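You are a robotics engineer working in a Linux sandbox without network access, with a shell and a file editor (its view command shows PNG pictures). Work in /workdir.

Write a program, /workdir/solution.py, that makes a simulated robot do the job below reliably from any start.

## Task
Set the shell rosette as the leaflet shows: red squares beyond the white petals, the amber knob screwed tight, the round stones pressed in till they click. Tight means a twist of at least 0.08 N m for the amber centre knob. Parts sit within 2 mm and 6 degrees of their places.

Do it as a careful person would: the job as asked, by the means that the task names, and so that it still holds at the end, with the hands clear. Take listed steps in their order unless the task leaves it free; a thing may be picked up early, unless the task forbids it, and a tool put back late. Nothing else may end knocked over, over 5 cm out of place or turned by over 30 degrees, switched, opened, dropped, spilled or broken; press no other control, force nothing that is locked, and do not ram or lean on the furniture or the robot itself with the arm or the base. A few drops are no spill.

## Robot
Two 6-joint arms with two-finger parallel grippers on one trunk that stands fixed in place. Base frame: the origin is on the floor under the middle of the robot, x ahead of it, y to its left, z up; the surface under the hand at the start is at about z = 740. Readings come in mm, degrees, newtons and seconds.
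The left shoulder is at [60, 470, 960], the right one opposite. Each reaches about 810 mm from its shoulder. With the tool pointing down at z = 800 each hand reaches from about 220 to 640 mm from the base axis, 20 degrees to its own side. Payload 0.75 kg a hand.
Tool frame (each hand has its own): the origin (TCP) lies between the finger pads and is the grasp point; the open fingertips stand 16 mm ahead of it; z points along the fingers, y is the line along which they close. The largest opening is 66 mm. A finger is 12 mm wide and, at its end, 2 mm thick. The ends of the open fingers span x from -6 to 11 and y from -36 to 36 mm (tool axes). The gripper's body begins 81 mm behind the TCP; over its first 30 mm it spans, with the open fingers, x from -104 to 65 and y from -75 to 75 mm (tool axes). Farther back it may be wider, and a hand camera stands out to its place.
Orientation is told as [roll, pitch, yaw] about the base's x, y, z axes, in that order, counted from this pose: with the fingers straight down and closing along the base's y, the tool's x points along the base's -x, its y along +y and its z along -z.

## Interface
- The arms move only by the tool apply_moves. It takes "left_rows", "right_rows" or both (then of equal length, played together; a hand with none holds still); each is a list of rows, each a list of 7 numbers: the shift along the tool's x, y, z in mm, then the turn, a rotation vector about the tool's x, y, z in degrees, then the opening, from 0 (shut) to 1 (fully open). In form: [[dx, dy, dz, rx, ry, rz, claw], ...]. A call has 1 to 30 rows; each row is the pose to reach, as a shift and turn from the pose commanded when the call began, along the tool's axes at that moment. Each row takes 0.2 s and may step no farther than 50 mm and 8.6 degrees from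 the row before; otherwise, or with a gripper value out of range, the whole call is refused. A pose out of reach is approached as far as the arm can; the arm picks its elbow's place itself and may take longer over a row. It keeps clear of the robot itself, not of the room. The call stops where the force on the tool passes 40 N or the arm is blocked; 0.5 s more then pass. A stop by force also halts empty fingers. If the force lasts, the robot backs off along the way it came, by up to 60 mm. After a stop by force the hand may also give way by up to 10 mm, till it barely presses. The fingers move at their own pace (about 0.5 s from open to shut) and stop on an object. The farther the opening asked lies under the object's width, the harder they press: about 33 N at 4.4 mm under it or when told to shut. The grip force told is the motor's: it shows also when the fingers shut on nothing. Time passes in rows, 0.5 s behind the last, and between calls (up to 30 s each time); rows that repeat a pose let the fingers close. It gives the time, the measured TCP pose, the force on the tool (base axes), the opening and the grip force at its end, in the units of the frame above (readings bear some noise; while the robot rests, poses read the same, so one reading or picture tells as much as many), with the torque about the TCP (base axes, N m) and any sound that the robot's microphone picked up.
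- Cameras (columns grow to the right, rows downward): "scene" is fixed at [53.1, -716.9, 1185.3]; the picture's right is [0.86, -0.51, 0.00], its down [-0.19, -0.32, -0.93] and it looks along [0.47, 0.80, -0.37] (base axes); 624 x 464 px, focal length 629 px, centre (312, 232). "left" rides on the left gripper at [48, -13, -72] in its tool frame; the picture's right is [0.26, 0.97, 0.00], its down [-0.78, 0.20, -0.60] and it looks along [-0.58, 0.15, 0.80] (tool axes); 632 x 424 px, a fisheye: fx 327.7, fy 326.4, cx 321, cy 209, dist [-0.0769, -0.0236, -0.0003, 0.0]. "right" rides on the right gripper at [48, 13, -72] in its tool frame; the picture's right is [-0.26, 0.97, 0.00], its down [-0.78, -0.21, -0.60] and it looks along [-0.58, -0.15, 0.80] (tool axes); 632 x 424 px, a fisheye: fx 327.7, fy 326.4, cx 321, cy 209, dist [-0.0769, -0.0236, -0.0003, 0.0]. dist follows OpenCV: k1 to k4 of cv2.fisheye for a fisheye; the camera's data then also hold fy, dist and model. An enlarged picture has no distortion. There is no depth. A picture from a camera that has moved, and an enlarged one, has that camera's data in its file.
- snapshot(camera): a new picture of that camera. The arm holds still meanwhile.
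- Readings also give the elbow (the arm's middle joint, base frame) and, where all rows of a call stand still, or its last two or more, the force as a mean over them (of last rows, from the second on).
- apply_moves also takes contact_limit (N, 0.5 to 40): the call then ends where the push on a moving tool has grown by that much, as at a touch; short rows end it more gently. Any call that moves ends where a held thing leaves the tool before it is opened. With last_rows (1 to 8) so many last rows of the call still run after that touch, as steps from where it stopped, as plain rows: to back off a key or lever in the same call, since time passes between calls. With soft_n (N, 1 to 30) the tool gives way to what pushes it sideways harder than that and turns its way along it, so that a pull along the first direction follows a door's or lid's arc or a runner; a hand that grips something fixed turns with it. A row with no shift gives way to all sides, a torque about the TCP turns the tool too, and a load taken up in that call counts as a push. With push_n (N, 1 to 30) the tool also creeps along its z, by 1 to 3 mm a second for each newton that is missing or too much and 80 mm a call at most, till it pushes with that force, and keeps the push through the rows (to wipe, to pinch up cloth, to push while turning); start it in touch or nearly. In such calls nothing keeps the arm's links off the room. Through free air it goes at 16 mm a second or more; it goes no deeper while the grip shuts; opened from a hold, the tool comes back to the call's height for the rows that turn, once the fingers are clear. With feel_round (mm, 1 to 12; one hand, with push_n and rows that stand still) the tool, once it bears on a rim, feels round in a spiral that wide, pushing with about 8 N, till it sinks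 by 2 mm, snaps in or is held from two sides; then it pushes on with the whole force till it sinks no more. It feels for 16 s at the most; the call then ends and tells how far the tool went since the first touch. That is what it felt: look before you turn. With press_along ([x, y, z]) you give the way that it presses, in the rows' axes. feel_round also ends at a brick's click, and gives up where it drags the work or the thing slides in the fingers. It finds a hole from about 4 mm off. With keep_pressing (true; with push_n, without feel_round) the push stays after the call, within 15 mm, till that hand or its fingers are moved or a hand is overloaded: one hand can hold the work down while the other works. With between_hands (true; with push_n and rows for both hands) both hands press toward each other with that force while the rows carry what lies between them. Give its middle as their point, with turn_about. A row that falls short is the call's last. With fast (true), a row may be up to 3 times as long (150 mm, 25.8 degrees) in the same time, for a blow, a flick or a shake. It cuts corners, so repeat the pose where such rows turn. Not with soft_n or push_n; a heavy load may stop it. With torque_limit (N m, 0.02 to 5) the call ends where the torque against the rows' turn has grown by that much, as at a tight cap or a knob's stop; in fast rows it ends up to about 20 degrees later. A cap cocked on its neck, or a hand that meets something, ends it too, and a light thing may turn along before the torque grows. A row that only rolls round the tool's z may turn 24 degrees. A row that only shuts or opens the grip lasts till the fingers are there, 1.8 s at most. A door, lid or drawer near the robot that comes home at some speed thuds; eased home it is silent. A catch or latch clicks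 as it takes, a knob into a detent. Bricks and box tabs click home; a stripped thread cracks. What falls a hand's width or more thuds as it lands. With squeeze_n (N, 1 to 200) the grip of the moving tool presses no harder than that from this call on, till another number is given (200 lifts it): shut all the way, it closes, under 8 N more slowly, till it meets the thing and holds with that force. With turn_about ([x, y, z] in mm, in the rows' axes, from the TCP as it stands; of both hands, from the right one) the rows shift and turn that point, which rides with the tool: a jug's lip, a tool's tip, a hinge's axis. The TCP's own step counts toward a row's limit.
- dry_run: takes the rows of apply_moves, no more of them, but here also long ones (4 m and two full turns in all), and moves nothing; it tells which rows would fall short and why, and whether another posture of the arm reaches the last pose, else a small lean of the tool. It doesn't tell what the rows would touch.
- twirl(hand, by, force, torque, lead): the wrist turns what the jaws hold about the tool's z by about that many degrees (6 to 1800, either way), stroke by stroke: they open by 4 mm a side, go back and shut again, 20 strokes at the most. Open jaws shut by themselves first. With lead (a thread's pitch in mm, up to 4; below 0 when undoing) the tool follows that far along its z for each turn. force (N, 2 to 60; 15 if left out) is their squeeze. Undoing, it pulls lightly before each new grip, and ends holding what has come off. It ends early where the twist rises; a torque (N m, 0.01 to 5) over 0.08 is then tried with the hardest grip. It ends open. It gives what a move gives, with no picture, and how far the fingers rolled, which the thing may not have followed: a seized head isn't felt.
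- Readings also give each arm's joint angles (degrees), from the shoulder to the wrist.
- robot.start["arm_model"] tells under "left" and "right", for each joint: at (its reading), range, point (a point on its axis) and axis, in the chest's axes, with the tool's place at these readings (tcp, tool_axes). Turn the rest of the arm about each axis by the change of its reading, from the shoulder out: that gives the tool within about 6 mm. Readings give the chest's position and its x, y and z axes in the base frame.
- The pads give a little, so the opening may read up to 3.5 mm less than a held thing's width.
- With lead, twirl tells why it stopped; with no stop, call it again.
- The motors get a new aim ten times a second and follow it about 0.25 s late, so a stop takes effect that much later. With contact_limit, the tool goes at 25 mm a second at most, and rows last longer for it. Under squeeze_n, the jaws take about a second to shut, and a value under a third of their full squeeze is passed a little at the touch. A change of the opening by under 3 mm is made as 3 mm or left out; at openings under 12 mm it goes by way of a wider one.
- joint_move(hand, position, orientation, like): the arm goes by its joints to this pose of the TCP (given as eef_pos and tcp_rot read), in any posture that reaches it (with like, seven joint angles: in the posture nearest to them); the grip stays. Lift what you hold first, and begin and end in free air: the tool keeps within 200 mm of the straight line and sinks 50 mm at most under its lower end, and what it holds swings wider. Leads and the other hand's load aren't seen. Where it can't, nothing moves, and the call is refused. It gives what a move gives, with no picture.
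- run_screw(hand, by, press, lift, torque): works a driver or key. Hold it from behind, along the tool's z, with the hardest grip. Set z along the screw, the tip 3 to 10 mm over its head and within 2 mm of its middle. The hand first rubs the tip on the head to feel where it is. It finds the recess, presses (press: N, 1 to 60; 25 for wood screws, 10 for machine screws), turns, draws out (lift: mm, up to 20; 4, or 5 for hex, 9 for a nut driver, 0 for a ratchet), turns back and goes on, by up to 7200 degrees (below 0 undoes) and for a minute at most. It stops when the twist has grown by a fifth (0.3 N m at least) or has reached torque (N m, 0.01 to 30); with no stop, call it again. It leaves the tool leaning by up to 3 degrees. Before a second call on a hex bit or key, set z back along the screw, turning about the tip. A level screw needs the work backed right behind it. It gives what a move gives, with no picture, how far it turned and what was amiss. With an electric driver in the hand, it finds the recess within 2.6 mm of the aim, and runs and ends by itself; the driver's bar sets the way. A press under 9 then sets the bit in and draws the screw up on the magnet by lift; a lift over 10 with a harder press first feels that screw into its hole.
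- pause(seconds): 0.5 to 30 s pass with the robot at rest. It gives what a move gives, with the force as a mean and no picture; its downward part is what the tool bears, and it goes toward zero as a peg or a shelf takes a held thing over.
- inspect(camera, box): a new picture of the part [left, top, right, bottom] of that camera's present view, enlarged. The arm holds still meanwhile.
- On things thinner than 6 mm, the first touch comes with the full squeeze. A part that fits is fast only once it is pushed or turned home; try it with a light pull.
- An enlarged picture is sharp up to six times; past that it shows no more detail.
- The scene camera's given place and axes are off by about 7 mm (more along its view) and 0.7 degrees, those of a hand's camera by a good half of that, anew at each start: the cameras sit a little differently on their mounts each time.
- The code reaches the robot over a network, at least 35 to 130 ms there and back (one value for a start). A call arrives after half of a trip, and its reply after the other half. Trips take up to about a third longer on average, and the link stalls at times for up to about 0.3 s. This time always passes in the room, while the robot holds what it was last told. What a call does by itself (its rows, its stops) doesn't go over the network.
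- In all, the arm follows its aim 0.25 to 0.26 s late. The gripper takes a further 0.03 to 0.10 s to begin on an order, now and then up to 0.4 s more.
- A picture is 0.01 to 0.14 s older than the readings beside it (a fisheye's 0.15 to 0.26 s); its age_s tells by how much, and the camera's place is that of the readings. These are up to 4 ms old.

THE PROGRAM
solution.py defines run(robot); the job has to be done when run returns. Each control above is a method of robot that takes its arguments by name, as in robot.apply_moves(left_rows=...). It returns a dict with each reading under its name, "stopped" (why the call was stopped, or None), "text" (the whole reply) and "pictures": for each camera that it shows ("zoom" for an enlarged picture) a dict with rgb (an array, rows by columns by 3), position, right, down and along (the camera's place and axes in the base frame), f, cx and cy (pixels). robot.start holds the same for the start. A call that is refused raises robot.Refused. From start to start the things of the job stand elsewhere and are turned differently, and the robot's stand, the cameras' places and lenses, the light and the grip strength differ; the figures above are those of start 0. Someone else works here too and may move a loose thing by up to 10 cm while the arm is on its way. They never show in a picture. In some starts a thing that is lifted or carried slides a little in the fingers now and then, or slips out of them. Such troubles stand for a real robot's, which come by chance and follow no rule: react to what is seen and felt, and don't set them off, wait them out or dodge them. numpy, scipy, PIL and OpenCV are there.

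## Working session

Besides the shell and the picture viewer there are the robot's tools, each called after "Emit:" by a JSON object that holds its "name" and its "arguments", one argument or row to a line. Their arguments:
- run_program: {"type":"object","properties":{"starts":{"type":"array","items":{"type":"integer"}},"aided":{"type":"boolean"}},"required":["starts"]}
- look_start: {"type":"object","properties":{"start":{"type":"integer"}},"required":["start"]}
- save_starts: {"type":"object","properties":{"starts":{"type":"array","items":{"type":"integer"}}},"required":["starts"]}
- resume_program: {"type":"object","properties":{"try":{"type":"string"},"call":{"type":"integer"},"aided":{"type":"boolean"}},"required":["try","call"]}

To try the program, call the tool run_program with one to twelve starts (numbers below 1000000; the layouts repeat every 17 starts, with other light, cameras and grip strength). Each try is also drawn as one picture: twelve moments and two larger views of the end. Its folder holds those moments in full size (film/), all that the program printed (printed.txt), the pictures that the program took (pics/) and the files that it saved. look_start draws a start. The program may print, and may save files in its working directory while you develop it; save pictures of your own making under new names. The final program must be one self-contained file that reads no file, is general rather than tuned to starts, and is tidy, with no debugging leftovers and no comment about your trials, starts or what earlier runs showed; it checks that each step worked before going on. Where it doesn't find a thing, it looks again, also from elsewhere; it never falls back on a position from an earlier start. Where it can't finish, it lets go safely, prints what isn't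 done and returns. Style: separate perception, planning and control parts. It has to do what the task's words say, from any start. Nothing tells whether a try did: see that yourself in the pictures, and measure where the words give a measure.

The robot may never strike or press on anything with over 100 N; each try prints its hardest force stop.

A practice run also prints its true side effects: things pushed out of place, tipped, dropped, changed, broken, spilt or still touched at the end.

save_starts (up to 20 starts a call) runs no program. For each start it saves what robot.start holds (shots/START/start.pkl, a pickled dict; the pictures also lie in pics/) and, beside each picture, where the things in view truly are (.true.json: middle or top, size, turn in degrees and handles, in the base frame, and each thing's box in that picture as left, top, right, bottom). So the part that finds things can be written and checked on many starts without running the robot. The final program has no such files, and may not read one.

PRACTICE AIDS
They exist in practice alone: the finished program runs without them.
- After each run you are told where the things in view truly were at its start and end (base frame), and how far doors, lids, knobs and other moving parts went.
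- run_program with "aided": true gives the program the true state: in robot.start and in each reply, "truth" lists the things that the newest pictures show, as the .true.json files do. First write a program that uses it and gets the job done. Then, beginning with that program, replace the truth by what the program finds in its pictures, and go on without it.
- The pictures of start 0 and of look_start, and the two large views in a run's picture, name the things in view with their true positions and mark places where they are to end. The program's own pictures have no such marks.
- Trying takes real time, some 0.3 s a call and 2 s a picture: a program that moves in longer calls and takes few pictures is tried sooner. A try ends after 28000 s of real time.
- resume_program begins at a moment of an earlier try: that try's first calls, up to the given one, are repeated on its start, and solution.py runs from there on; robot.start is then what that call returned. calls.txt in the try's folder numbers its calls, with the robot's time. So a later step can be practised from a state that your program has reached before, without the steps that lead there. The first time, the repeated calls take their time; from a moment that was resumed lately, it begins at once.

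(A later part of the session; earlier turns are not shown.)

```bash
cd /workdir; cat src/f_control.py src/g_scout.py
```

```text
from e_planning import *
# ======================================================================================
# Control: one arm with its hand and camera
# ======================================================================================


class Setback(Exception):
    """A step didn't work out; the bench has to be looked at again."""


class GiveUp(Exception):
    """The job can't be carried on."""


class Link:
    """The robot, its newest readings, and how many clicks it has heard."""

    def __init__(self, robot):
        self.robot, self.state, self.clicks = robot, robot.start, 0

    def call(self, name, **arguments):
        try:
            reply = getattr(self.robot, name)(**arguments)
        except self.robot.Refused as refusal:
            raise Setback(f"the robot refused a call: {refusal}") from None
        if "left_eef_pos" in reply:
            self.state = reply
        heard = str(reply.get("heard"))
        self.clicks += "snap" in heard or "click" in heard
        if reply.get("heard") or reply.get("stopped"): trace("!!", reply.get("heard"), (reply.get("stopped") or "")[:90])
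        return reply


class Arm:
    """Moves to true poses: it undoes the joints' reading errors and leads them by their friction."""

    ALL, SHOULDER, WRIST = np.ones(6, bool), np.arange(6) == 1, np.arange(6) > 2
    STIFFNESS = np.array([2.2, 4.6, 4.0, 0.6, 0.65, 0.2])  # N m per degree
    SHORT = np.array([0, 0.12, 0, 0.04, 0.04, 0.04])  # fine moves aim this much short, as turning back is coarse

    def __init__(self, link, name):
        start = link.robot.start
        self.link, self.name, self.side = link, name, 1 if name == "left" else -1
        self.kinematics = Kinematics(start["arm_model"][name], np.array(start["chest position"]))
        self.lens = start["pictures"][name]
        self.mount = inv(self.reading()) @ camera_pose(self.lens)
        self.errors, self.mat, self.finger_edges = np.zeros(15), None, np.zeros((2, 0, 3))
        self.opening, self.load, self.last_read = FULL_GAP, None, (None, None)
        self.sense, self.trim = np.ones(6), np.zeros((2, 6))
        self.lose_aim()

    def value(self, key):
        return self.link.state[f"{self.name}_{key}"]

    def gap(self):
        return self.value("finger_gap")

    def reading(self):
        roll, pitch, yaw = self.value("tcp_rot")
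        return frame(about(2, yaw) @ about(1, pitch) @ about(0, roll) @ DOWN, self.value("eef_pos"))

    def read(self):
        """The joints' readings, made finer with the help of the tool's."""
        if self.last_read[0] is not self.link.state:
            joints = self.kinematics.joints(self.reading())
            told = np.delete(self.value("joint angles"), 2) * np.where([1, 0, 0, 1, 0, 1], -self.side, 1)
            slopes = self.kinematics.slopes(joints)
            self.last_read = self.link.state, joints + np.linalg.solve(slopes.T @ slopes + np.eye(6), told - joints)
        return self.last_read[1]

    @property
    def eye(self):
        return nudged(self.mount, self.errors[6:12])

    def joints(self):
        return self.read() + self.errors[:6]

    def pose_at(self, joints):
        return shifted(self.kinematics.pose(joints), self.errors[12:])

    def joints_for(self, pose):
        return self.kinematics.joints(shifted(pose, -self.errors[12:]))

    def pose(self):
        return self.pose_at(self.joints())

    def points(self):
        """Points all over the hand and on what it holds, in the tool's frame."""
        if self.load is None:
            return hand_points(max(self.gap(), self.opening))
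        return np.vstack([hand_points(self.gap()), put(inv(self.load.grasp), self.load.part.shape.corners[::5])])

    def lead(self, joints, sense):
        """How far the aim has to stand off for the joints to arrive here, moving in that sense."""
        reach = norm((self.kinematics.links(joints)[1] - self.kinematics.shoulder)[:2])
        rising = np.array([0.14, np.interp(reach, [300, 600], [0, -0.42]), 0.07, 0.13, 0.1, 0.12])
        falling = np.array([-0.12, np.interp(reach, [150, 600], [-0.9, -3.1]), -0.65, -0.17, -0.22, -0.08])
        rising, falling = rising + self.trim[1], falling + self.trim[0]
        return (rising + falling + sense * (rising - falling)) / 2

    def lose_aim(self):
        self.aim, self.synced = self.read() + self.lead(self.read(), 0), False

    def adrift(self):
        """Whether the joints rest farther from their aim than friction explains."""
        joints = self.read()
        play = (self.lead(joints, 1) - self.lead(joints, -1)) / 2
        return (np.abs(self.aim - joints - self.lead(joints, 0)) > play + 1.3).any()

    def sync(self):
        """Tells the motors an absolute aim, so that it is known again. Only in free air."""
        self.lose_aim()
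        pose = self.kinematics.pose(self.aim)
        m = pose[:3, :3] @ DOWN
        angles = np.degrees([np.arctan2(m[2, 1], m[2, 2]), -np.arcsin(m[2, 0]), np.arctan2(m[1, 0], m[0, 0])])
        self.link.call("joint_move", hand=self.name, position=pose[:3, 3].tolist(),
                       orientation=angles.tolist(), like=self.value("joint angles"))
        self.synced = True

    def send(self, aims, **options):
        """Plays a list of joint aims, one row each; False when the robot stopped short."""
        poses = self.kinematics.pose(np.array(aims))
        while len(poses):
            steps = inv(self.kinematics.pose(self.aim)) @ poses[:30]
            rows = np.array([np.r_[step[:3, 3], rotvec(step), self.opening / FULL_GAP] for step in steps])
            rows = rows[:np.argmax(np.r_[norm(rows[:, 3:6]) > 120, True])]
            reply = self.link.call("apply_moves", **{self.name + "_rows": rows.tolist()}, **options)
            if reply["stopped"]:
                self.lose_aim()
                return False
            self.aim, poses = self.kinematics.joints(poses[len(rows) - 1]), poses[len(rows):]
        return True

    def sweep(self, aims, pace, **options):
        """Takes the aim through some joint places, in rows of at most pace mm, and rests it at the last."""
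        rows = [self.aim]
        for aim in aims:
            probe = self.kinematics.pose(np.linspace(rows[-1], aim, 9))
            moves = np.array([offset(a, b) for a, b in zip(probe, probe[1:])])
            count = np.ceil(8 * max(norm(moves[:, :3]).max() / pace, norm(moves[:, 3:]).max() / 8, 0.01))
            rows += list(np.linspace(rows[-1], aim, int(count) + 1)[1:])
        return self.send(rows[1:] + rows[-1:], **options)

    def follow(self, path, pace=40.0, moving=ALL, bias=0, **options):
        """Takes some or all of the joints through a list of true places; long moves refine their lead."""
        aims, here, run = [], self.joints(), np.zeros(6)
        idle = self.read() + self.lead(self.read(), 0)
        for goal in path:
            change = (goal - here) * moving
            self.sense = np.where(np.abs(change) > 0.02, np.sign(change), self.sense)
            run = np.where(run * self.sense > 0, run, 0) + change
            aims.append(np.where(moving, goal - self.errors[:6] + self.lead(goal, self.sense) + bias, idle))
            here = goal
        done = self.sweep(aims, pace, **options)
        if done and self.synced and not self.adrift():
            self.trim[(self.sense > 0) * 1, range(6)] += 0.3 * np.clip(here - self.joints(), -0.4, 0.4) * (np.abs(run) > 1.2)
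            self.trim = np.clip(self.trim, -0.8, 0.8)
        return done

    def glide(self, goal, pace=8.0):
        """Goes to a pose along a straight line."""
        start = self.pose()
        change = offset(start, goal)
        count = int(np.ceil(max(norm(change[:3]) / 12, norm(change[3:]) / 6, 0.01)))
        return self.follow([self.joints_for(nudged(start, change * k / count)) for k in range(1, count + 1)], pace)

    def miss(self, goal):
        """Where the fingertips are, counted from where a pose would have them."""
        return put(self.pose(), TIP) - put(goal, TIP)

    def posture_near(self, goal):
        """Joints that bring the fingertips to a goal close by, with the coarse waist and elbow at rest."""
        joints, fine, tip = self.joints(), self.SHOULDER | self.WRIST, frame(place=TIP)
        weights = np.repeat([1, 0.3], 3)
        for _ in range(2):
            slopes = weights[:, None] * self.kinematics.slopes(joints, TIP)[:, fine]
            joints[fine] += np.linalg.lstsq(slopes, weights * offset(self.pose_at(joints) @ tip, goal @ tip))[0]
        return joints

    def settle(self, goal, tolerance, leeway, rise=0.0, tries=6):
        """Lines the fingertips up so that the shoulder alone would take them to a goal, rise mm below."""
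        bias, sense = np.zeros(6), np.zeros(6)
        for attempt in range(tries + 1):
            miss, arc = self.miss(goal), self.kinematics.slopes(self.joints(), TIP)[:3, 1]
            astray = abs(miss[2] - rise) > leeway * (1 + attempt / 6)
            if not astray and norm(miss - arc * miss[2] / arc[2]) < tolerance * (1 + attempt / 10):
                trace("settled", attempt, miss - arc * miss[2] / arc[2], miss[2] - rise)
                return True
            joints = self.posture_near(goal) + self.SHOULDER * rise / arc[2]
            moving = self.WRIST | self.SHOULDER * astray
            before, sense = sense, np.where(moving, np.sign(joints - self.joints()), sense)
            bias = np.where(sense == before, bias, -self.SHORT * sense)
            if attempt == tries or not self.follow([joints], 8, moving, bias):
                trace("unsettled", miss - arc * miss[2] / arc[2], miss[2] - rise)
                return False
            bias += 0.7 * moving * np.clip(joints - self.joints(), -0.3, 0.3)

    def lower(self, depth):
        """Lowers the fingertips with the shoulder alone, till they touch or are that much deeper."""
        joints = self.joints()
        return self.follow([joints - self.SHOULDER * depth / self.kinematics.slopes(joints, TIP)[2, 1]], 4, self.SHOULDER)

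    def push(self, force):
        """Bears on what the fingertips touch with about this force, in newtons along the base's axes."""
        torques = np.degrees(self.kinematics.slopes(self.read(), TIP)[:3].T @ force) / 1000
        sense = np.clip(3 * torques / self.STIFFNESS, -1, 1)
        aim = self.read() + self.lead(self.read(), sense) + torques / self.STIFFNESS
        return self.sweep([np.r_[aim[:5], self.aim[5]]], 5)

    def roll(self, angle, **options):
        """Turns the wrist alone to an angle."""
        return self.sweep([np.r_[self.aim[:5], angle - self.errors[5]]], 40, **options)

    def grip(self, opening):
        self.opening = min(opening, FULL_GAP)
        return self.send([self.aim] * 4)

    def lens_pixels(self, points):
        """Places of base frame points in the hand camera's fisheye picture."""
        local = put(inv(self.pose() @ self.eye), points)
        radius = norm(local[..., :2]) + 1e-9
        angle = np.minimum(np.arctan2(radius, local[..., 2]), 1.3)
        bent = angle * np.polyval(np.r_[self.lens["dist"][::-1], 1], angle ** 2)
        scale = np.array([self.lens["f"], self.lens["fy"]])
        return [self.lens["cx"], self.lens["cy"]] + scale * local[..., :2] * (bent / radius)[..., None]

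    def look(self, points=None, margin=10):
        """An enlarged picture that holds the given points, or the camera's widest plain view."""
        height, width = self.lens["rgb"].shape[:2]
        low, high = np.array([width - height, 0]) / 2, np.array([width + height, 2 * height]) / 2
        if points is not None:
            pixels = self.lens_pixels(points)
            side = np.clip(np.ptp(pixels, axis=0).max() + 2 * margin, 100, height)
            low = np.clip((pixels.min(0) + pixels.max(0) - side) / 2, [70, 0], [width - 70 - side, height - side])
            high = low + side
        box = [int(round(v)) for v in (*low, *high)]
        return View(self.link.call("inspect", camera=self.name, box=box)["pictures"]["zoom"], self)
from f_control import *
# ======================================================================================
# Looking about: moves made for the sake of a picture
# ======================================================================================


class Scout:
    """Carries the hand cameras about and keeps the picture of the bench up to date."""

    def __init__(self, arms, bench):
        self.arms, self.bench = arms, bench
        self.active = None

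    def travel(self, arm, joints, margin):
        """Takes an arm to a posture, after the other one has made room; False if it was stopped."""
        if self.active not in (arm, None):
            self.park(self.active)
        self.active = arm
        for pace in (40, 20, 20):
            if (arm.adrift() or not arm.synced) and self.bench.room(arm.pose(), arm.points()) > 5:
                trace("sync", arm.synced, arm.aim - arm.read())
                arm.sync()
            if arm.follow(route(self.bench, arm, joints, arm.points(), margin), pace if arm.load is None else 20):
                if not arm.adrift():
                    return True
            elif arm.load is None:
                arm.glide(shifted(arm.pose(), 25 * EZ))
            else:
                break
        return False

    def park(self, arm):
        self.active = arm
        home = frame(tool_axes(-10 * arm.side), [290, 480 * arm.side, 930])
        self.travel(arm, arm.joints_for(home), 50)
        self.active = None

    def nearest_arm(self, place):
        return min(self.arms, key=lambda arm: norm(place - arm.kinematics.shoulder) - 60 * (arm is self.active))

    def face(self, arm, target, distances, margin, wish=lambda joints, lines: 6 * lines[:, 2], least_steep=0.5):
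        """Goes to the best viewpoint on a target; wish(joints, lines) adds to their costs."""
        joints, lines, costs = viewpoints(self.bench, arm, target, distances, margin, least_steep)
        if not len(joints):
            return False
        if arm.load is None:
            arm.opening = FULL_GAP
        return self.travel(arm, joints[np.argmin(costs + wish(joints, lines))], min(margin, 60))

    def trace_rims(self, view, guess, extra=()):
        """The plaque's pose in a camera's frame, near a guess, or None. Extra parts may hide some rims."""
        bodies = [put(part.seat, part.shape.corners) for part in self.bench.parts if part.seat is not None]
        covers = [put(guess, np.c_[body[:, :2], np.maximum(body[:, 2], 0)]) for body in bodies]
        covers += [put(inv(view.pose), body) for body in extra]
        local = trace_plaque(view, guess, covers, self.bench.charted and angle_between((view.pose @ guess)[:3, 2], EZ) < 0.1)
        upright = local is not None and angle_between((view.pose @ local)[:3, 2], EZ) < (4 if self.bench.charted else 12)
        return local if upright else None

    def sight_plaque(self, arm, sure, extra=()):
        """A picture of the plaque from where the arm is, and its pose in that camera (or None)."""
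        guess = self.bench.plaque
        if sure:
            view = arm.look(put(guess, RIM), 20)
            local = self.trace_rims(view, inv(view.pose) @ guess, extra)
            if local is not None:
                return view, local
        view = arm.look()
        scales = (1,) if sure or self.bench.charted else (0.9, 0.95, 1, 1.05, 1.1)
        for reach in (40, 140):
            local = search_plaque(view, inv(view.pose) @ guess, reach, range(-30, 30, 3), scales)
            if local is not None:
                rough = view.pose @ local
                close = arm.look(put(rough, RIM), 25)
                local = search_plaque(close, inv(close.pose) @ rough, 15, (-2, 0, 2), (0.97, 1, 1.03))
                local = None if local is None else self.trace_rims(close, local, extra)
                if local is not None:
                    return close, local
        return view, None

    def calibrate_arms(self):
        """Looks at the plaque from many sides with each arm, and fits the arms' errors to that."""
        sightings, views, bench = [], [], self.bench
        for arm in self.arms:
            arm.sync()
            self.park(arm)
        for arm in self.arms:
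            visited, own = [], []

            def wish(joints, lines):
                novelty = np.min([norm((joints - q) * [3, 2, 2, 1.5, 1.5, 0.6]) for q in visited or [999]], 0)
                return -novelty / 15 if own else 8 * lines[:, 2] - np.minimum(novelty, 80) / 15

            while len(own) < 10 and len(visited) < 20:
                distances, margin = ([170, 220], 50) if own else ([280], 90)
                self.face(arm, bench.plaque[:3, 3], distances, margin, wish, 0.65)
                visited.append(arm.joints())
                view, local = self.sight_plaque(arm, len(own) >= 2)
                if local is not None:
                    own.append(view)
                    sightings.append((arm, view.read, local))
                    calibrate(self.arms, sightings)
                    view.refresh()
                    bench.plaque = flat_pose(view.pose @ local, RIM_Z)
            if len(own) < 5:
                raise GiveUp(f"the {arm.name} hand's camera doesn't find the plaque")
            for view in own:
                view.refresh()
            arm.mat = mat_colour(own, bench.plaque)
            edges = []
            self.face(arm, bench.plaque[:3, 3] + [-90, 140 * arm.side, -25], [170], 40, lambda _, lines: lines[:, 2])
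            for gap in (12, 40, FULL_GAP):
                arm.grip(gap)
                edges.append(finger_edges(arm.look(put(arm.pose(), [[0, y * (gap / 2 + 8), 5] for y in (-1, 1)]))))
            arm.finger_edges = [np.vstack(values) for values in zip(*edges)]
            misfit = calibrate(self.arms, sightings)
            trace("calibrated", arm.name, len(own), len(visited), misfit, arm.errors)
            for x, y in (-170, 50), (-130, 240), (40, 280):
                if self.face(arm, np.r_[bench.plaque[:2, 3] + [x, y * arm.side], MAT_Z], [270], 70):
                    views.append(arm.look())
            views += own
        for view in views:
            view.refresh()
        bench.plaque = flat_pose(own[-1].pose @ sightings[-1][2], RIM_Z)
        return views

    def survey(self):
        """Calibrates the arms, and finds the plaque, the mat, the leaflet and the parts."""
        views, bench = self.calibrate_arms(), self.bench
        places, tints = chart(views)
        bench.mat, bench.mat_half = find_mat(places, tints, bench.plaque)
        bench.leaflet, bench.leaflet_half = find_leaflet(places, tints, bench.mat, bench.mat_half)
        bench.home, bench.charted = bench.plaque[:3, 3].copy(), True
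        self.take_stock([view for view in views if view.focal < 300], False)

    def take_stock(self, views, on_plaque=True):
        """Adds the parts that these pictures show and that aren't known yet."""
        bench, groups = self.bench, []
        spots = [spot for view in views for spot in spot_parts(view, bench.plaque)]
        for colour, place, worth in sorted(spots, key=lambda spot: -spot[2]):
            known = [part for part in bench.parts + bench.phantoms if part.colour == colour]
            if (bench.off_leaflet(place) < 0 or bench.off_mat(place) > 160 or not on_plaque and bench.off_plaque(place) < 0
                    or any(norm(part.place - place) < 20 for part in known)):
                continue
            group = next((g for g in groups if g[0].colour == colour and norm(g[0].place - place) < 22), None)
            if group is None:
                groups.append([Part(colour, place), worth])
            else:
                group[1] += worth
        for part, _ in sorted(groups, key=lambda group: -group[1]):
            if len(bench.loose(part.colour)) < len(bench.free_seats(part.colour)):
                bench.parts.append(part)
                trace("stock", part.colour, part.place, _)

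    def look_around(self, spot):
        arm = self.nearest_arm(spot)
        if self.face(arm, spot, [230, 270], 60):
            self.take_stock([arm.look()])

    def search(self, colour):
        """Looks all over the bench for a missing part."""
        bench = self.bench
        x, y = grid([-170, -20, 130], [-340, -170, 0, 170, 340])
        for spot in sorted(put(bench.mat, np.c_[x, y, 0 * x]), key=bench.off_plaque):
            self.look_around(spot)
            if bench.loose(colour):
                return
        bench.phantoms = []
        raise Setback(f"the next {colour} {SHAPES[colour].name} is nowhere to be seen")

    def check_plaque(self, view, extra=()):
        """The plaque's pose as one picture has it; the bench is brought up to date."""
        guess = inv(view.pose) @ self.bench.plaque
        local = self.trace_rims(view, guess, extra)
        if local is None:
            guess = search_plaque(view, guess, 16, range(-12, 13, 3), (1,))
            local = None if guess is None else self.trace_rims(view, guess, extra)
        if local is None:
            raise Setback("the plaque isn't where it was seen")
        trace("plaque", offset(self.bench.plaque, view.pose @ local))
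        self.bench.move_plaque(flat_pose(view.pose @ local, RIM_Z))
        return view.pose @ local

    def find_plaque(self, arm):
        """Looks for the plaque from above, wherever it may have got to; gives the picture and its pose there."""
        bench, used = self.bench, []

        def wish(joints, lines):
            return 5 * lines[:, 2] - np.minimum(np.min([norm(joints - q) for q in used or [999]], 0), 60) / 15

        for distance in (190, 240, 280, 280):
            self.face(arm, bench.plaque[:3, 3], [distance], distance / 4, wish)
            used.append(arm.joints())
            view, local = self.sight_plaque(arm, len(used) == 1)
            if local is not None:
                seen = max(view.pose @ local @ frame(about(2, np.array([0, 60, -60, 120, -120, 180]))),
                           key=lambda pose: sum(shows_colour(view, part.colour, pose @ part.seat)
                                                for part in bench.parts if part.seat is not None))
                pose = flat_pose(seen, RIM_Z)
                trace("found plaque", offset(bench.plaque, pose))
                if norm((pose - bench.plaque)[:3, 3]) > 15:
                    bench.home += (pose - bench.plaque)[:3, 3]
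                bench.move_plaque(pose)
                return view, seen
        raise Setback("the plaque is nowhere to be seen")

    def measure(self, part):
        """Finds out from close by how a loose part lies; False if it has to stay a guess, or unknown."""
        bench, arm = self.bench, self.nearest_arm(part.place)
        part.pose, views, used = None, [], []

        def wish(joints, lines):
            slant = np.abs(angle_between(lines, -EZ) - 38) / 6
            novelty = np.min([angle_between(lines, line) for line in used] or [90], 0)
            before = np.array([part.place - share * lines for share in (25, 45, 70)])
            clear = np.minimum(bench.off_ground(before), bench.off_parts(before, part)).min(0)
            return slant - np.minimum(novelty, 60) / 12 + 3 * (clear < 8) + part.tries * np.sin(part.tries * joints[:, 5])

        for _ in range(4):
            if not self.face(arm, part.place, [135, 170], 14, wish):
                break
            views.insert(0, arm.look(part.place + CUBE * (part.shape.radius + 4), 4))
            used.append(unit(part.place - views[0].pose[:3, 3]))
            patch = colour_patch(views[0], part.colour, part.place, 35)
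            if patch is None:
                trace("measure: no patch")
                if len(views) == 1 and len(used) > 1:
                    bench.lose(part)
                    raise Setback(f"{part} isn't where it was seen")
                views = []
                continue
            pose, share, lead = locate_part(views[:3], part.colour, part.place, bench.levels(part.place),
                                            bench.floor(part.place))
            trace("measure", part.colour, len(views), share, lead, *(() if pose is None else (pose[:3, 3], pose[2, :3], part.shape.lean(pose))))
            if share < 0.45:
                if part.pose is None:
                    part.place = views[0].on_level(patch.mean(0), part.place[2])
                views = views[:int(share > 0.3)]
                continue
            part.lies_at(pose)
            if len(views) > 2 or lead > 0.12 and (len(views) > 1 or part.shape.lean(pose) < 4):
                return True
        return False
```

```bash
cd /workdir; cat src/h_hands.py; cat src/i_job.py
```

```text
from g_scout import *
# ======================================================================================
# Handling: picking, putting down, seating, screwing, pressing and dragging
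# ======================================================================================


class Hands:
    """Carries out single moves, and checks each of them."""

    HOVER, STROKE, TIGHT = 24.0, 156.0, 0.19
    DITHER = np.array([0, 0, 1, 1, 1, 1])[:, None] * about(2, 90.0 * np.arange(6))[..., 0]

    def __init__(self, scout):
        self.scout, self.bench = scout, scout.bench

    def hover(self, arm, tool):
        """Goes to a place just above a tool pose."""
        goal = shifted(tool, self.HOVER * EZ)
        if arm.load is None:
            arm.opening = FULL_GAP
        if not self.scout.travel(arm, arm.joints_for(goal), 16) or norm(arm.miss(goal)) > 25:
            raise Setback("the arm was stopped on its way")

    def rise(self, arm):
        return arm.glide(shifted(arm.pose(), self.HOVER * EZ))

    def close_on(self, arm, tool, width, spare=SPARE):
        """Comes down round a thing and grips it."""
        arm.opening = width + spare
        arm.glide(shifted(tool, 12 * EZ))
        arm.settle(shifted(tool, 12 * EZ), 1.8, 6, tries=2)
        arm.settle(tool, 0.9, 1.4)
        if norm(arm.miss(tool)) > 3.5:
            raise Setback("the fingers don't get down round their aim")
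        arm.grip(0)
        trace("shut", arm.gap(), width, arm.miss(tool))
        if not max(width - 5.5, 1.5) < arm.gap() < width + 2.5:
            raise Setback("the fingers didn't close as they should")

    def let_go(self, arm, spare=SPARE):
        """Eases off, opens the fingers a little, and takes them clear."""
        arm.push(0 * EZ)
        arm.grip(arm.gap() + 1.5 + spare)
        if arm.load is not None:
            arm.load.part.held, arm.load = False, None
        self.rise(arm)

    def approach(self, move):
        """Hovers over a loose part, and sees exactly where it lies."""
        arm, part = move.arm, move.part
        self.hover(arm, part.pose @ move.grasp)
        view = arm.look(part.place + CUBE * part.shape.radius, 4)
        pose, share = refit_part(view, part.colour, part.pose, np.diag([0.02, 0.02, 0.3, 4, 4, 0.02]),
                                 self.bench.floor(part.place))
        trace("pick refit", offset(part.pose, pose), share)
        if share < 0.35 or part.shape.apart(part.pose, pose) > 6:
            raise Setback(f"{part} doesn't lie as it was seen")
        part.lies_at(frame(part.pose[:3, :3], pose[:3, 3]) if part.shape.folds > 4 else pose)

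    def topple(self, move, stroke):
        """Nudges a stone that lies on its side with the shut fingertips, so that it tips onto its sole."""
        arm, part = move.arm, move.part
        self.approach(move)
        tool = part.pose @ move.grasp
        arm.grip(0)
        arm.glide(shifted(tool, 10 * EZ))
        arm.settle(tool, 1.5, 1.8)
        trace("topple from", arm.miss(tool))
        arm.glide(shifted(tool, stroke), 5)
        trace("topple to", arm.miss(shifted(tool, stroke)))
        part.place, part.pose = part.place + 0.7 * stroke, None
        self.rise(arm)

    def pick(self, move):
        arm, part = move.arm, move.part
        self.approach(move)
        self.close_on(arm, part.pose @ move.grasp, move.width)
        move.grasp = inv(part.pose) @ arm.pose()
        move.grasp[:3, 3] += move.grasp[:3, 1] * centring(part.shape, move.grasp)
        arm.load, part.held = move, True
        if not self.rise(arm):
            raise Setback(f"{part} slipped from the fingers")

    def look_at_load(self, move, points=np.zeros((0, 3))):
        """A picture of the held part, and the part's corners; its place in the fingers is brought up to date."""
        arm, part = move.arm, move.part
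        view = arm.look(np.vstack([put(arm.pose() @ inv(move.grasp), part.shape.corners), points]), 12)
        guess, axes = view.tool @ inv(move.grasp), np.kron(np.eye(2), view.tool[:3, :3])
        pose, share = refit_part(view, part.colour, guess, axes @ np.diag([0.02, 0.5, 0.05, 2, 0.01, 1]) @ axes.T)
        if part.shape.folds > 4:
            pose = pose @ frame(about(2, rotvec(inv(pose) @ guess)[2]))
        trace("in hand", axes.T @ offset(guess, pose), share)
        if share > 0.35:
            move.grasp = inv(pose) @ view.tool
        elif move.seat is not None:
            raise Setback(f"{part} sits badly in the fingers")
        return view, put(pose, part.shape.corners)

    def put_down(self, move):
        arm, part = move.arm, move.part
        self.hover(arm, move.drop)
        self.look_at_load(move)
        lowest = min(put(move.drop @ inv(move.grasp), part.shape.corners)[:, 2].min(),
                     put(move.drop, hand_points(move.width))[:, 2].min())
        tool = shifted(move.drop, (MAT_Z - lowest) * EZ)
        arm.glide(shifted(tool, 4 * EZ), 6)
        for _ in range(2):
            if arm.miss(tool)[2] > 1.2:
                arm.lower(arm.miss(tool)[2] + 1)
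        trace("down", arm.miss(tool))
        part.place, part.pose = put(arm.pose() @ inv(move.grasp), part.shape.middle), None
        self.let_go(arm)

    def insert(self, move):
        """Brings the held part into its setting, or the knob on its stud, and keeps hold of it."""
        arm, part, bench = move.arm, move.part, self.bench
        entry = STUD_HEIGHT if part.shape is KNOB else RIM_HEIGHT
        self.hover(arm, bench.plaque @ move.seat @ move.grasp)
        for aside in self.DITHER:
            view, body = self.look_at_load(move, put(bench.plaque @ move.seat, CUBE * [42, 42, 0]))
            plaque = self.scout.check_plaque(view, [body])
            tool = frame((bench.plaque @ move.seat)[:3, :3], (plaque @ move.seat)[:3, 3] + aside) @ move.grasp
            if not np.isfinite(grasp_costs(bench, arm, part, tool[None], move.width - 4, -3.5, 8)[0]):
                raise Setback(f"{part} can't be set as it is held")
            if arm.miss(tool)[2] > entry + 9:
                arm.glide(shifted(tool, (entry + 5) * EZ))
            arm.settle(shifted(tool, (entry - 1.5) * EZ), 0.6, 3, rise=5.5)
            arm.lower(arm.miss(tool)[2] - entry + RIM_HEIGHT + 2)
            trace("lowered", arm.miss(tool), arm.value("ft_force")[2], tool)
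            if arm.miss(tool)[2] > entry - 2.5:
                arm.push(np.r_[np.clip(-1.3 * arm.miss(tool)[:2], -2, 2), -4])
                trace("pushed", arm.miss(tool), arm.value("ft_force")[2], tool)
            if arm.gap() < move.width - 6:
                raise Setback(f"{part} slipped from the fingers")
            if arm.miss(tool)[2] < entry - 1.3:
                return
            arm.glide(shifted(tool, (entry + 6) * EZ))
        raise Setback(f"{part} doesn't go in")

    def set_stone(self, move):
        arm, part = move.arm, move.part
        clicks = arm.link.clicks
        self.insert(move)
        part.seat, part.fast, part.presses = move.seat, part.shape is ROUND and arm.link.clicks > clicks, 0
        part.lies_at(self.bench.plaque @ part.seat)
        self.let_go(arm, SPARE - 4)

    def check_stone(self, part, view):
        """Makes sure that a stone sits in its setting; one that doesn't counts as loose again."""
        if not sits_well(view, part.colour, self.scout.check_plaque(view) @ part.seat):
            part.seat, part.pose, part.fast = None, None, False
            raise Setback(f"{part} doesn't sit in its setting")

    def press(self, move):
        """Presses on a stone with the shut fingertips: a round one till it clicks, others lightly home."""
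        arm, part = move.arm, move.part
        self.hover(arm, part.pose @ move.grasp)
        self.check_stone(part, arm.look(put(part.pose, CUBE * [42, 42, 8]), 4))
        clicks, snaps, highest = arm.link.clicks, part.shape is ROUND, 0
        part.presses += 1
        arm.grip(0)
        for aside in self.DITHER[part.presses::2]:
            tool = shifted(part.pose @ move.grasp, 1.5 * aside)
            arm.glide(shifted(tool, 7 * EZ))
            arm.settle(tool, 1.0, 3.5, rise=6)
            arm.lower(arm.miss(tool)[2] + 1)
            trace("touch", arm.miss(tool), arm.value("ft_force")[2], tool)
            highest = max(highest, arm.miss(tool)[2])
            for force in (10, 16, 20 + 2 * part.presses) if snaps else (5,):
                free = arm.push(-force * EZ)
                trace("press", force, arm.miss(tool), arm.value("ft_force")[2], tool)
                part.fast = arm.link.clicks > clicks if snaps else arm.miss(tool)[2] < 1.8
                if part.fast or not free or norm(arm.miss(tool)[:2]) > 5:
                    break
            if part.fast:
                break
            arm.push(0 * EZ)
        self.rise(arm)
        if not part.fast:
            if part.presses > 1 + snaps or highest > 3.6:
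                part.seat, part.pose = None, None
            raise Setback(f"{part} doesn't go home")

    def start_knob(self, move):
        """Puts the knob on its stud and gives it its first turn."""
        arm, twins = move.arm, move.seat @ KNOB.twins
        rolls = arm.joints_for(self.bench.plaque @ twins @ move.grasp)[:, 5]
        move.seat = twins[np.abs(rolls + self.STROKE - 10).argmin()]
        self.insert(move)
        move.part.seat = move.seat
        move.part.lies_at(self.bench.plaque @ move.seat)
        self.turn_knob(arm, self.STROKE)

    def twist(self, arm):
        """The torque against screwing in, with the wrist's own friction (about 0.05 N m) in it."""
        return arm.value("moment")[2]

    def turn_knob(self, arm, roll, force=5.5):
        """One stroke; bearing down keeps the plaque from turning along. True if the twist has ended it."""
        arm.push(-force * EZ)
        for angle in np.linspace(arm.joints()[5], roll, 4)[1:]:
            stiff = not arm.roll(angle, torque_limit=0.15 if roll > 0 else 0.6) or self.twist(arm) > self.TIGHT
            trace("stroke", arm.joints()[5], self.twist(arm) * 1000, arm.gap(), arm.value("ft_force"), arm.value("eef_pos"))
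            if stiff:
                break
        self.let_go(arm)
        return stiff

    def take_knob(self, arm, knob, roll):
        """Grips the knob on its stud with the wrist at an angle; gives how high it still stands."""
        self.hover(arm, knob_grip(self.bench, arm, roll))
        view = arm.look(put(self.bench.plaque, CUBE * [48, 48, 8]), 4)
        height = knob_height(view, self.scout.check_plaque(view))
        if height is None:
            self.bench.lose(knob)
            raise Setback("the knob doesn't stand on its stud")
        self.close_on(arm, knob_grip(self.bench, arm, roll), KNOB_WIDTH)
        return height

    def tighten(self, arm):
        """Turns the gripped knob on in small steps; True once it has borne the full twist."""
        arm.push(-9 * EZ)
        start, hits = arm.joints()[5], 0
        for step in range(1, 12):
            if not arm.roll(start + 3 * step):
                break
            hits += self.twist(arm) > self.TIGHT
            trace("tighten", arm.joints()[5], self.twist(arm) * 1000, arm.gap())
            if hits == 2:
                break
        self.let_go(arm)
        return hits == 2

    def screw(self, arm, knob):
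        """Screws the knob down, stroke by stroke, and tightens it."""
        for _ in range(12):
            height = self.take_knob(arm, knob, -self.STROKE)
            if self.turn_knob(arm, self.STROKE, 8 if height < 2.2 else 5.5):
                height = self.take_knob(arm, knob, 0)
                if self.tighten(arm):
                    if height < 2.8:
                        knob.fast = True
                        return
                    self.take_knob(arm, knob, self.STROKE)
                    self.turn_knob(arm, -self.STROKE)
        raise Setback("the knob doesn't come tight")

    def drag(self, move, shift):
        """Slides the plaque over the mat, by its knob or its stud."""
        arm, bench = move.arm, self.bench
        self.hover(arm, bench.plaque @ move.grasp)
        self.scout.check_plaque(arm.look(put(bench.plaque, CUBE * [55, 55, 0]), 4))
        tool = bench.plaque @ move.grasp
        self.close_on(arm, tool, move.width, SPARE - 3)
        before = arm.miss(tool)
        goal = shifted(tool, before * [1, 1, 0] + shift)
        if arm.glide(goal) and norm(arm.miss(goal)[:2]) > 3:
            arm.glide(shifted(goal, np.clip(-arm.miss(goal), -15, 15) * [1, 1, 0]))
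        arm.push(0 * EZ)
        trace("dragged", arm.miss(shifted(tool, shift)), arm.gap(), arm.value("ft_force"))
        bench.move_plaque(shifted(bench.plaque, (arm.miss(tool) - before) * [1, 1, 0]))
        self.let_go(arm, SPARE - 3)
        arm.grip(FULL_GAP)
        self.scout.check_plaque(arm.look(put(bench.plaque, CUBE * [55, 55, 0]), 4))

    def stand_clear(self, arm):
        """After a setback: frees the hand, and puts down what it still holds."""
        move = arm.load
        if move is not None and arm.gap() < move.width - 7:
            move.part.place = put(arm.pose(), TIP)
            move.part.place[2] = MAT_Z
            self.bench.lose(move.part)
            arm.load = move = None
        low = self.bench.room(arm.pose(), arm.points()) < 10
        if move is None:
            if low:
                self.let_go(arm, SPARE - 4)
            return
        if low:
            self.rise(arm)
        self.scout.find_plaque(arm)
        move.seat, move.drop = None, plan_drop(self.bench, move)
        if move.drop is None:
            raise GiveUp("there is no room to put a part down")
        self.put_down(move)
from h_hands import *
# ======================================================================================
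# The job: what comes next
# ======================================================================================


class Job:
    """Works through the leaflet's steps, one move at a time, on what is known of the bench."""

    TEAMS = {"amber": ("amber", "white", "pink"), "white": ("white", "pink"), "pink": ("pink",),
             "teal": ("teal",), "red": ("red", "blue"), "blue": ("blue",)}
    MOST_STEPS, MOST_SETBACKS = 200, 45

    def __init__(self, robot):
        link = Link(robot)
        self.arms, self.bench = [Arm(link, name) for name in ("left", "right")], Bench()
        self.scout = Scout(self.arms, self.bench)
        self.hands = Hands(self.scout)
        self.done = False

    def unfastened(self, most_presses=99):
        return [part for part in self.bench.parts if part.seat is not None and not part.fast and part.presses < most_presses]

    def work(self):
        setbacks, shaken = 0, False
        for _ in range(self.MOST_STEPS):
            try:
                if shaken:
                    self.recover()
                    shaken = False
                self.step()
            except Setback as setback:
                print(f"Setback: {setback}.")
                trace("SETBACK", setback)
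                setbacks, shaken = setbacks + 1, True
            if self.done or setbacks > self.MOST_SETBACKS:
                return

    def recover(self):
        """Frees the hand, and looks again at the plaque and for parts that have gone missing."""
        scout, bench = self.scout, self.bench
        if scout.active is not None:
            self.hands.stand_clear(scout.active)
        view, _ = scout.find_plaque(scout.nearest_arm(bench.plaque[:3, 3]))
        scout.take_stock([view])
        while bench.lost:
            scout.look_around(bench.lost.pop())

    def step(self):
        bench = self.bench
        colours = [colour for colour in SHAPES if bench.free_seats(colour)]
        strays = [part for part in bench.loose() if bench.off_plaque(part.place) < -5 and part.tries < 12]
        checkpoint(self.scout)
        if strays:
            part = min(strays, key=self.effort)
            self.carry(part, bench.free_seats(part.colour) * (part.colour in colours[:1] and len(strays) == 1))
        elif self.unfastened(4):
            self.fasten(self.unfastened(4)[0])
        elif colours:
            part = min(bench.loose(colours[0]), key=self.effort, default=None)
            if part is None:
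                self.scout.search(colours[0])
            elif self.in_reach([part] if part.stranded else [p for p in bench.loose(*self.TEAMS[part.colour]) if not p.stranded]):
                self.carry(part, bench.free_seats(part.colour))
        elif norm(bench.home - bench.plaque[:3, 3]) < 20 or not self.slide(bench.home - bench.plaque[:3, 3]):
            self.look_over()

    def effort(self, part):
        """Parts that have given trouble come last, and those lying close to the hand first."""
        hand = (self.scout.active or self.arms[0]).pose()[:3, 3]
        return 300 * part.tries + norm(part.place - hand) * (not part.stranded)

    def in_reach(self, parts):
        """True if the plaque lies well for these parts; else one move is made to get it there."""
        bench = self.bench
        shift = plan_station(bench, self.arms, parts)
        if not shift.any():
            return True
        trace("station", shift)
        in_the_way = [part for part in bench.loose() if part.tries < 3 and bench.off_plaque(part.place) > 0
                      and swept_distance(bench, shift, part.place) < part.shape.radius + 4]
        if in_the_way:
            self.carry(min(in_the_way, key=self.effort), [], shift)
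            return False
        return not self.slide(shift)

    def slide(self, shift):
        """Drags the plaque by a shift, or by as much of it as one arm can; False if none can."""
        knob = next((part for part in self.bench.parts if part.seat is not None and part.shape is KNOB), None)
        for share in (1, 0.8, 0.6, 0.4):
            move = plan_drag(self.bench, self.arms, share * shift, knob)
            if move is not None and share * norm(shift) > 5:
                trace("==== drag", share * shift, move.arm.name, angle_between(move.grasp[:3, 2], -EZ))
                self.hands.drag(move, share * shift)
                return True
        return False

    def carry(self, part, seats, swept=np.zeros(3)):
        """Takes a part to one of some seats or a stage nearer to it; without seats, out of the way."""
        bench = self.bench
        trace("====", part.colour, part.place, part.tries, len(seats))
        part.tries += 1
        sure = self.scout.measure(part)
        if part.pose is None:
            part.doubts += 1
            if part.doubts > 1:
                bench.lose(part)
                bench.phantoms.append(part)
            raise Setback(f"it isn't clear how {part} lies")
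        part.doubts = 0
        if sure and seats and part.shape is not KNOB and abs(part.pose[2, 2]) < 0.15 and part.tries % 5:
            move, stroke = plan_topple(bench, self.arms, part)
            if move is not None:
                trace("plan topple", move.arm.name, angle_between((part.pose @ move.grasp)[:3, 2], -EZ))
                return self.hands.topple(move, stroke)
            sure = part.shape is not PETAL
        move = plan_move(bench, self.arms, part, seats, swept) if sure and part.tries % 6 else None
        if move is None and sure and seats and not part.stranded:
            part.stranded = True
            return
        move = move or plan_move(bench, self.arms, part, [], swept, roughly=True)
        if move is None:
            neighbours = [other for other in bench.loose() if other is not part and other.tries <= part.tries
                          and norm(other.place - part.place) < 60]
            if not neighbours:
                raise Setback(f"there is no way to grip {part}")
            return self.carry(min(neighbours, key=lambda other: norm(other.place - part.place)), [])
        trace("plan", move.arm.name, move.seat is not None, "tilt", angle_between((part.pose @ move.grasp)[:3, 2], -EZ),
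              angle_between((move.drop if move.seat is None else bench.plaque @ move.seat @ move.grasp)[:3, 2], -EZ))
        self.hands.pick(move)
        if move.seat is None:
            self.hands.put_down(move)
        elif part.shape is KNOB:
            self.hands.start_knob(move)
        else:
            self.hands.set_stone(move)

    def fasten(self, part):
        """Screws the knob tight, or presses a stone home."""
        if part.shape is KNOB:
            if self.in_reach([]):
                centre = self.bench.plaque[:3, 3]
                self.hands.screw(min(self.arms, key=lambda arm: norm(centre - arm.kinematics.shoulder)), part)
            return
        move = plan_touch(self.bench, self.arms, part, put(part.pose, part.shape.height * EZ))
        if move is not None:
            trace("==== press", move.arm.name, angle_between(move.grasp[:3, 2], -EZ))
            self.hands.press(move)
        elif self.in_reach([]):
            part.presses += 1
            raise Setback(f"{part} can't be reached to press it")

    def look_over(self):
        """The last look at the whole rosette; whatever seems amiss is checked from close by."""
        scout = self.scout
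        view, plaque = scout.find_plaque(scout.nearest_arm(self.bench.plaque[:3, 3]))
        for part in self.bench.parts:
            if part.shape is not KNOB and not sits_well(view, part.colour, plaque @ part.seat):
                arm = scout.nearest_arm(part.place)
                scout.face(arm, part.place, [135, 170], 14)
                self.hands.check_stone(part, arm.look(put(part.pose, CUBE * [42, 42, 8]), 4))
        self.done = True

    def finish(self):
        """Lets go, takes the hands clear, and tells what is left to do."""
        for arm in sorted(self.arms, key=lambda arm: arm is not self.scout.active):
            try:
                self.hands.stand_clear(arm)
            except (Setback, GiveUp):
                self.hands.let_go(arm)
            self.scout.park(arm)
        missing = [f"{len(self.bench.free_seats(colour))} {colour} to set" for colour in SHAPES if self.bench.free_seats(colour)]
        missing += [f"{part} to fasten" for part in self.unfastened()]
        print("The rosette is set." if self.done and not missing else "Not done: " + (", ".join(missing) or "the last check") + ".")


def run(robot):
    job = Job(robot)
    try:
        job.scout.survey()
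        job.work()
    except (Setback, GiveUp) as reason:
        print(f"Stopping: {reason}.")
    finally:
        job.finish()
```

```bash
cd /workdir; cat dev/harness.py dev/ed.py dev/ctx.sh dev/full.py dev/t21.py dev/t11.py dev/t10.py dev/rec.py
```

```text
"""dev harness: tracing, checkpoints, perception cases and resuming"""
import sys,builtins,os,copy,glob; sys.path[:0]=['/workdir/src','/workdir/dev']
from rec import *
import c_plaque,d_parts,e_planning,f_control,g_scout,h_hands,i_job
MODS=[c_plaque,d_parts,e_planning,f_control,g_scout,h_hands,i_job]; M=vars(i_job)
np.set_printoptions(precision=1,suppress=True,linewidth=170)
CUR={'setbacks':0,'most':99,'limit':1e9,'t0':time.time(),'live':True}
class Enough(BaseException): pass
def folder(run): return glob.glob(f'/workdir/runs/{run}*')[0]
def fmt(x):
    if isinstance(x,(float,np.floating)): return f'{x:.2f}'
    if isinstance(x,(list,np.ndarray)):
        try: return '['+' '.join(f'{v:.1f}' for v in np.ravel(x))+']'
        except Exception: return str(x)
    return str(x)
def truth_near(p):
    r=CUR['robot']; T=[t for t in (r.log.get(r.n,(0,0,{}))[2].get('truth') or []) if 'plaque' not in t['name']]
    d=lambda t:np.linalg.norm(np.array(t['centre'])[:2]-p[:2]); t=min(T,key=d,default=None)
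    return '' if t is None or d(t)>15 else f"TRUE z {t['centre'][2]:.0f} tilt {t['tilt']}"
def trace(*a):
    if a[0] in('seat','touch','press','lowered','pushed'): a=a[:-1]+(truth_near(a[-1][:3,3]) if CUR.get('robot') else '',)
    r=CUR.get('robot'); line=f"{r.n if r else 0:4d} "+' '.join(fmt(x) for x in a)
    if CUR['live']:
        with open('trace.txt','a') as f: f.write(line+'\n')
    elif not CUR.get('quiet'): print(line)
    CUR['setbacks']+=a[0]=='SETBACK'
builtins.trace=trace
def wrap(robot,base=0):
    r=Rec(robot,base); CUR['robot']=r; return r
_init=c_plaque.View.__init__
def init(s,picture,arm): s.n=CUR['robot'].n; _init(s,picture,arm)
c_plaque.View.__init__=init
class _P(pickle.Pickler):
    def persistent_id(s,o):
        n=type(o).__name__
        if n=='View': return ('view',pickle.dumps({k:v for k,v in vars(o).items() if k not in('rgb','fingers','arm')}))
        return ('shape',o.name) if n=='Shape' else ('link',) if n=='Link' else None
def unpickler(f,where,link=None):
    class U(pickle.Unpickler):
        def persistent_load(s,i):
            if i[0]=='view':
                v=M['View'].__new__(M['View']); vars(v).update(pickle.loads(i[1])); v.rgb=cv2.imread(f'{where}/v/{v.n}.png')[...,::-1].astype(np.float32)
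                v.fingers=v.mask(M['put'](M['inv'](v.pose)@v.tool,(p+M['EY']*v.gap/2)*[1,side,1]) for side in(-1,1) for p in M['FINGER_PIECES']); return v
            return link if i[0]=='link' else next(v for v in M['SHAPES'].values() if v.name==i[1])
        def find_class(s,m,name): return M[name] if name in M and m[1]=='_' else super().find_class(m,name)
    return U(f)
def spy(name):
    f=M[name]
    def g(*a,**k):
        if CUR.get('cases',True) and CUR.get('robot') is not None:
            d=CUR.get('dir','.')+'/cases'; os.makedirs(d,exist_ok=True); n=CUR['robot'].n
            _P(open(f'{d}/{name}_{n}_{len(glob.glob(f"{d}/{name}_{n}_*"))}.pkl','wb')).dump((a,k))
        return f(*a,**k)
    for m in MODS:
        if name in vars(m): setattr(m,name,g)
for name in ('refit_part','locate_part','trace_plaque','sits_well','knob_height','spot_parts'): spy(name)
def case(run,name,n,i=0): d=folder(run); return unpickler(open(f'{d}/cases/{name}_{n}_{i}.pkl','rb'),d).load()
def cases(run,name):
    return sorted(tuple(int(x) for x in f[:-4].split('_')[-2:]) for f in glob.glob(f'{folder(run)}/cases/{name}_[0-9]*'))
def checkpoint(scout,**more):
    if not CUR['live']: return
    r=CUR['robot']; link=scout.arms[0].link
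    for a in scout.arms: a.last_read=(None,None)
    os.makedirs('ck',exist_ok=True)
    if not os.path.exists('ck/start.pkl'): pickle.dump(r.start,open('ck/start.pkl','wb'))
    lens=[a.lens for a in scout.arms]
    for a in scout.arms: a.lens=None
    _P(open(f'ck/{r.n}.pkl','wb')).dump(dict(n=r.n,scout=scout,state={k:v for k,v in link.state.items() if k!='pictures'},more=more))
    for a,l in zip(scout.arms,lens): a.lens=l
    done=sum(1+p.fast for p in scout.bench.parts if p.seat is not None)
    CUR['idle']=0 if done!=CUR.get('done') else CUR['idle']+1; CUR['done']=done
    if CUR['idle']>16 or CUR['setbacks']>CUR['most'] or time.time()-CUR['t0']>CUR['limit']: raise Enough()
builtins.checkpoint=checkpoint
def revive(r,run,n):
    job=M['Job'].__new__(M['Job']); link=M['Link'](r); d=folder(run)
    c=unpickler(open(f'{d}/ck/{n}.pkl','rb'),d,link).load(); start=pickle.load(open(f'{d}/ck/start.pkl','rb'))
    for a in c['scout'].arms: a.lens=start['pictures'][a.name]
    link.state=r.start if 'left_eef_pos' in r.start else c['state']; r.start=start
    for p in c['scout'].bench.parts+c['scout'].bench.phantoms: vars(p).setdefault('stranded',False)
    c['scout'].bench.lost=list(c['scout'].bench.lost) if isinstance(c['scout'].bench.lost,list) else []
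    S=c['scout']; job.scout,job.arms,job.bench,job.hands,job.done=S,S.arms,S.bench,M['Hands'](S),False
    return job
def restore(robot,run,n):
    r=wrap(robot,n); return r,revive(r,run,n)
def offline(): CUR.update(live=False,cases=False); np.set_printoptions(precision=2)
def replay(run,n,record=False):
    CUR.update(live=False,cases=record,dir=folder(run)); r=CUR['robot']=Replay(folder(run),n); return revive(r,run,n)
def bgr(v): return np.ascontiguousarray(v.rgb[...,::-1].astype(np.uint8))
def draw(im,v,P,col=(0,255,0)):
    h=cv2.convexHull(v.project(P).astype(np.float32))[:,0]; cv2.polylines(im,[(h*16).astype(np.int32)],True,col,1,cv2.LINE_AA,4); return im
def go(robot,most=99,limit=1e9,resume=None):
    CUR.update(most=most,limit=limit,t0=time.time(),setbacks=0)
    if resume: r,job=restore(robot,*resume)
    else: r=wrap(robot); job=M['Job'](r)
    try:
        try:
            if not resume: job.scout.survey()
            job.work()
        except (M['Setback'],M['GiveUp']) as e: print('Stopping',e)
        job.finish()
    except Enough: print('enough')
    finally: r.save(); print('real',round(time.time()-CUR['t0']))
def sub(f,a,b):
    f='/workdir/src/'+[x for x in __import__('os').listdir('/workdir/src') if x.startswith(f+'_') and x.endswith('.py')][0]
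    s=open(f).read(); assert s.count(a)==1,(f,s.count(a),a); open(f,'w').write(s.replace(a,b))
def between(f,a,z,b):
    f='/workdir/src/'+[x for x in __import__('os').listdir('/workdir/src') if x.startswith(f+'_') and x.endswith('.py')][0]
    s=open(f).read(); assert s.count(a)==1,(f,s.count(a),a); i=s.index(a); j=s.index(z,i) if z else len(s); open(f,'w').write(s[:i]+b+s[j:])
#!/bin/bash
# ctx.sh RUN lo hi
awk -v lo=$2 -v hi=$3 '$1>=lo && $1<=hi' /workdir/runs/$1/trace.txt | grep -v -E " (settled|plaque) " | cut -c1-${4:-120}
import sys; sys.path[:0]=['/workdir/src','/workdir/dev']
from harness import *
def run(robot): go(robot,most=14,limit=3000)
"""all refit cases of a run: shares and offsets, saved for comparison"""
import sys; sys.path[:0]=['/workdir/src','/workdir/dev']
from harness import *
from d_parts import *
offline(); out={}
for d in sorted(glob.glob(f'/workdir/runs/{sys.argv[1]}*')):
    run=os.path.basename(d); kinds={}
    for l in open(d+'/trace.txt'):
        w=l.split()
        if w[1] in('in','pick','seat','knob'): kinds[int(w[0])]=w[1]
    for n,i in cases(run,'refit_part'):
        if i: continue
        a,k=case(run,'refit_part',n,i); p,s=refit_part(*a,**k); out[run,n]=(kinds.get(n),a[1],s,offset(a[2],p))
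pickle.dump(out,open(sys.argv[2],'wb'))
from harness import *
globals().update({k:v for k,v in M.items() if not k.startswith('__')})
offline(); ims=[]
for spec in sys.argv[1:]:
    run,ns=spec.split(':')
    for n in map(int,ns.split(',')):
        a,k=case(run,'refit_part',n); v=a[0]; sh=SHAPES[a[1]]; pose,share=refit_part(*a,**k); im=bgr(v); print(n,share,offset(a[2],pose))
        Z=600/(2*(sh.radius+14)*v.focal/norm(v.pose[:3,3]-pose[:3,3])); c=v.project(put(pose,sh.middle))
        im=cv2.warpAffine(im,np.array([[Z,0,300-c[0]*Z],[0,Z,340-c[1]*Z]]),(600,600),flags=cv2.INTER_CUBIC); T=lambda p:(p-c)*Z+[300,340]
        im=np.clip(im*1.4,0,255).astype(np.uint8)
        for p in T(silhouette(v,put(pose,sh.corners),60)[1]): cv2.circle(im,tuple(p.round().astype(int)),1,(0,0,255),-1)
        if os.path.exists(f'{folder(run)}/cases/trace_plaque_{n}_0.pkl'):
            b,k=case(run,'trace_plaque',n); local=trace_plaque(*b,**k)
            if local is not None:
                for p in T(v.pixels(put(local,RIM))): cv2.circle(im,tuple(p.round().astype(int)),1,(0,255,0),-1)
        ims.append(im)
while len(ims)%2: ims.append(0*ims[0])
cv2.imwrite('tmp/a.png',np.vstack([np.hstack(ims[i:i+2]) for i in range(0,len(ims),2)]))
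from harness import *
globals().update({k:v for k,v in M.items() if not k.startswith('__')})
offline()
ims=[]
for spec in sys.argv[1:]:
    run,ns=spec.split(':')
    for n in map(int,ns.split(',')):
        (v,colour,seat),_=case(run,'sits_well',n); im=bgr(v); sh=SHAPES[colour]
        print(n,sits_well(v,colour,seat))
        c=v.project(put(seat,sh.middle)); r=(sh.radius+6)*v.focal/norm(v.pose[:3,3]-seat[:3,3])
        raw=im.copy(); draw(im,v,put(seat,sh.corners),(0,0,255))
        f=lambda im:cv2.warpAffine(im,np.array([[150/r,0,150-c[0]*150/r],[0,150/r,150-c[1]*150/r]]),(300,300),flags=cv2.INTER_CUBIC)
        ims.append(np.vstack([f(raw),f(im)]))
while len(ims)>4 and len(ims)%4: ims.append(0*ims[0])
cv2.imwrite('tmp/a.png',np.vstack([np.hstack(ims[i:i+4]) for i in range(0,len(ims),4)]))
"""dev harness: records all calls; zoom pictures go to v/<call>.png"""
import pickle, numpy as np, time, os, cv2
def slim(r,n,folder='v'):
    r=dict(r); pics=r.pop('pictures',{})
    if 'zoom' in pics:
        os.makedirs(folder,exist_ok=True); z=dict(pics['zoom'])
        cv2.imwrite(f'{folder}/{n}.png',z.pop('rgb')[...,::-1],[cv2.IMWRITE_PNG_COMPRESSION,1]); r['pictures']={'zoom':z}
    return r
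class Rec:
    def __init__(s,robot,base=0):
        s.__dict__.update(r=robot,start=robot.start,Refused=robot.Refused,log={},notes=[],t0=time.time(),n=base)
    def __getattr__(s,n):
        f=getattr(s.r,n)
        def g(**kw):
            r=f(**kw); s.n+=1; s.log[s.n]=(n,kw,slim(r,s.n)); return r
        return g
    def note(s,tag,**kw): s.notes.append((s.n,tag,kw))
    def save(s): pickle.dump((s.log,s.notes),open('log.pkl','wb'))
class Replay:
    """gives the logged replies of a run, from call n on"""
    class Refused(Exception): pass
    def __init__(s,folder,n):
        s.__dict__.update(folder=folder,n=n,log=pickle.load(open(folder+'/log.pkl','rb'))[0],start={})
    def note(s,*a,**k): pass
    def __getattr__(s,name):
        def g(**kw):
            s.n+=1; n,k,r=s.log[s.n]; assert n==name,(s.n,n,name)
            if 'pictures' in r: r=dict(r,pictures={'zoom':dict(r['pictures']['zoom'],rgb=cv2.imread(f'{s.folder}/v/{s.n}.png')[...,::-1])})
            return r
        return g
```

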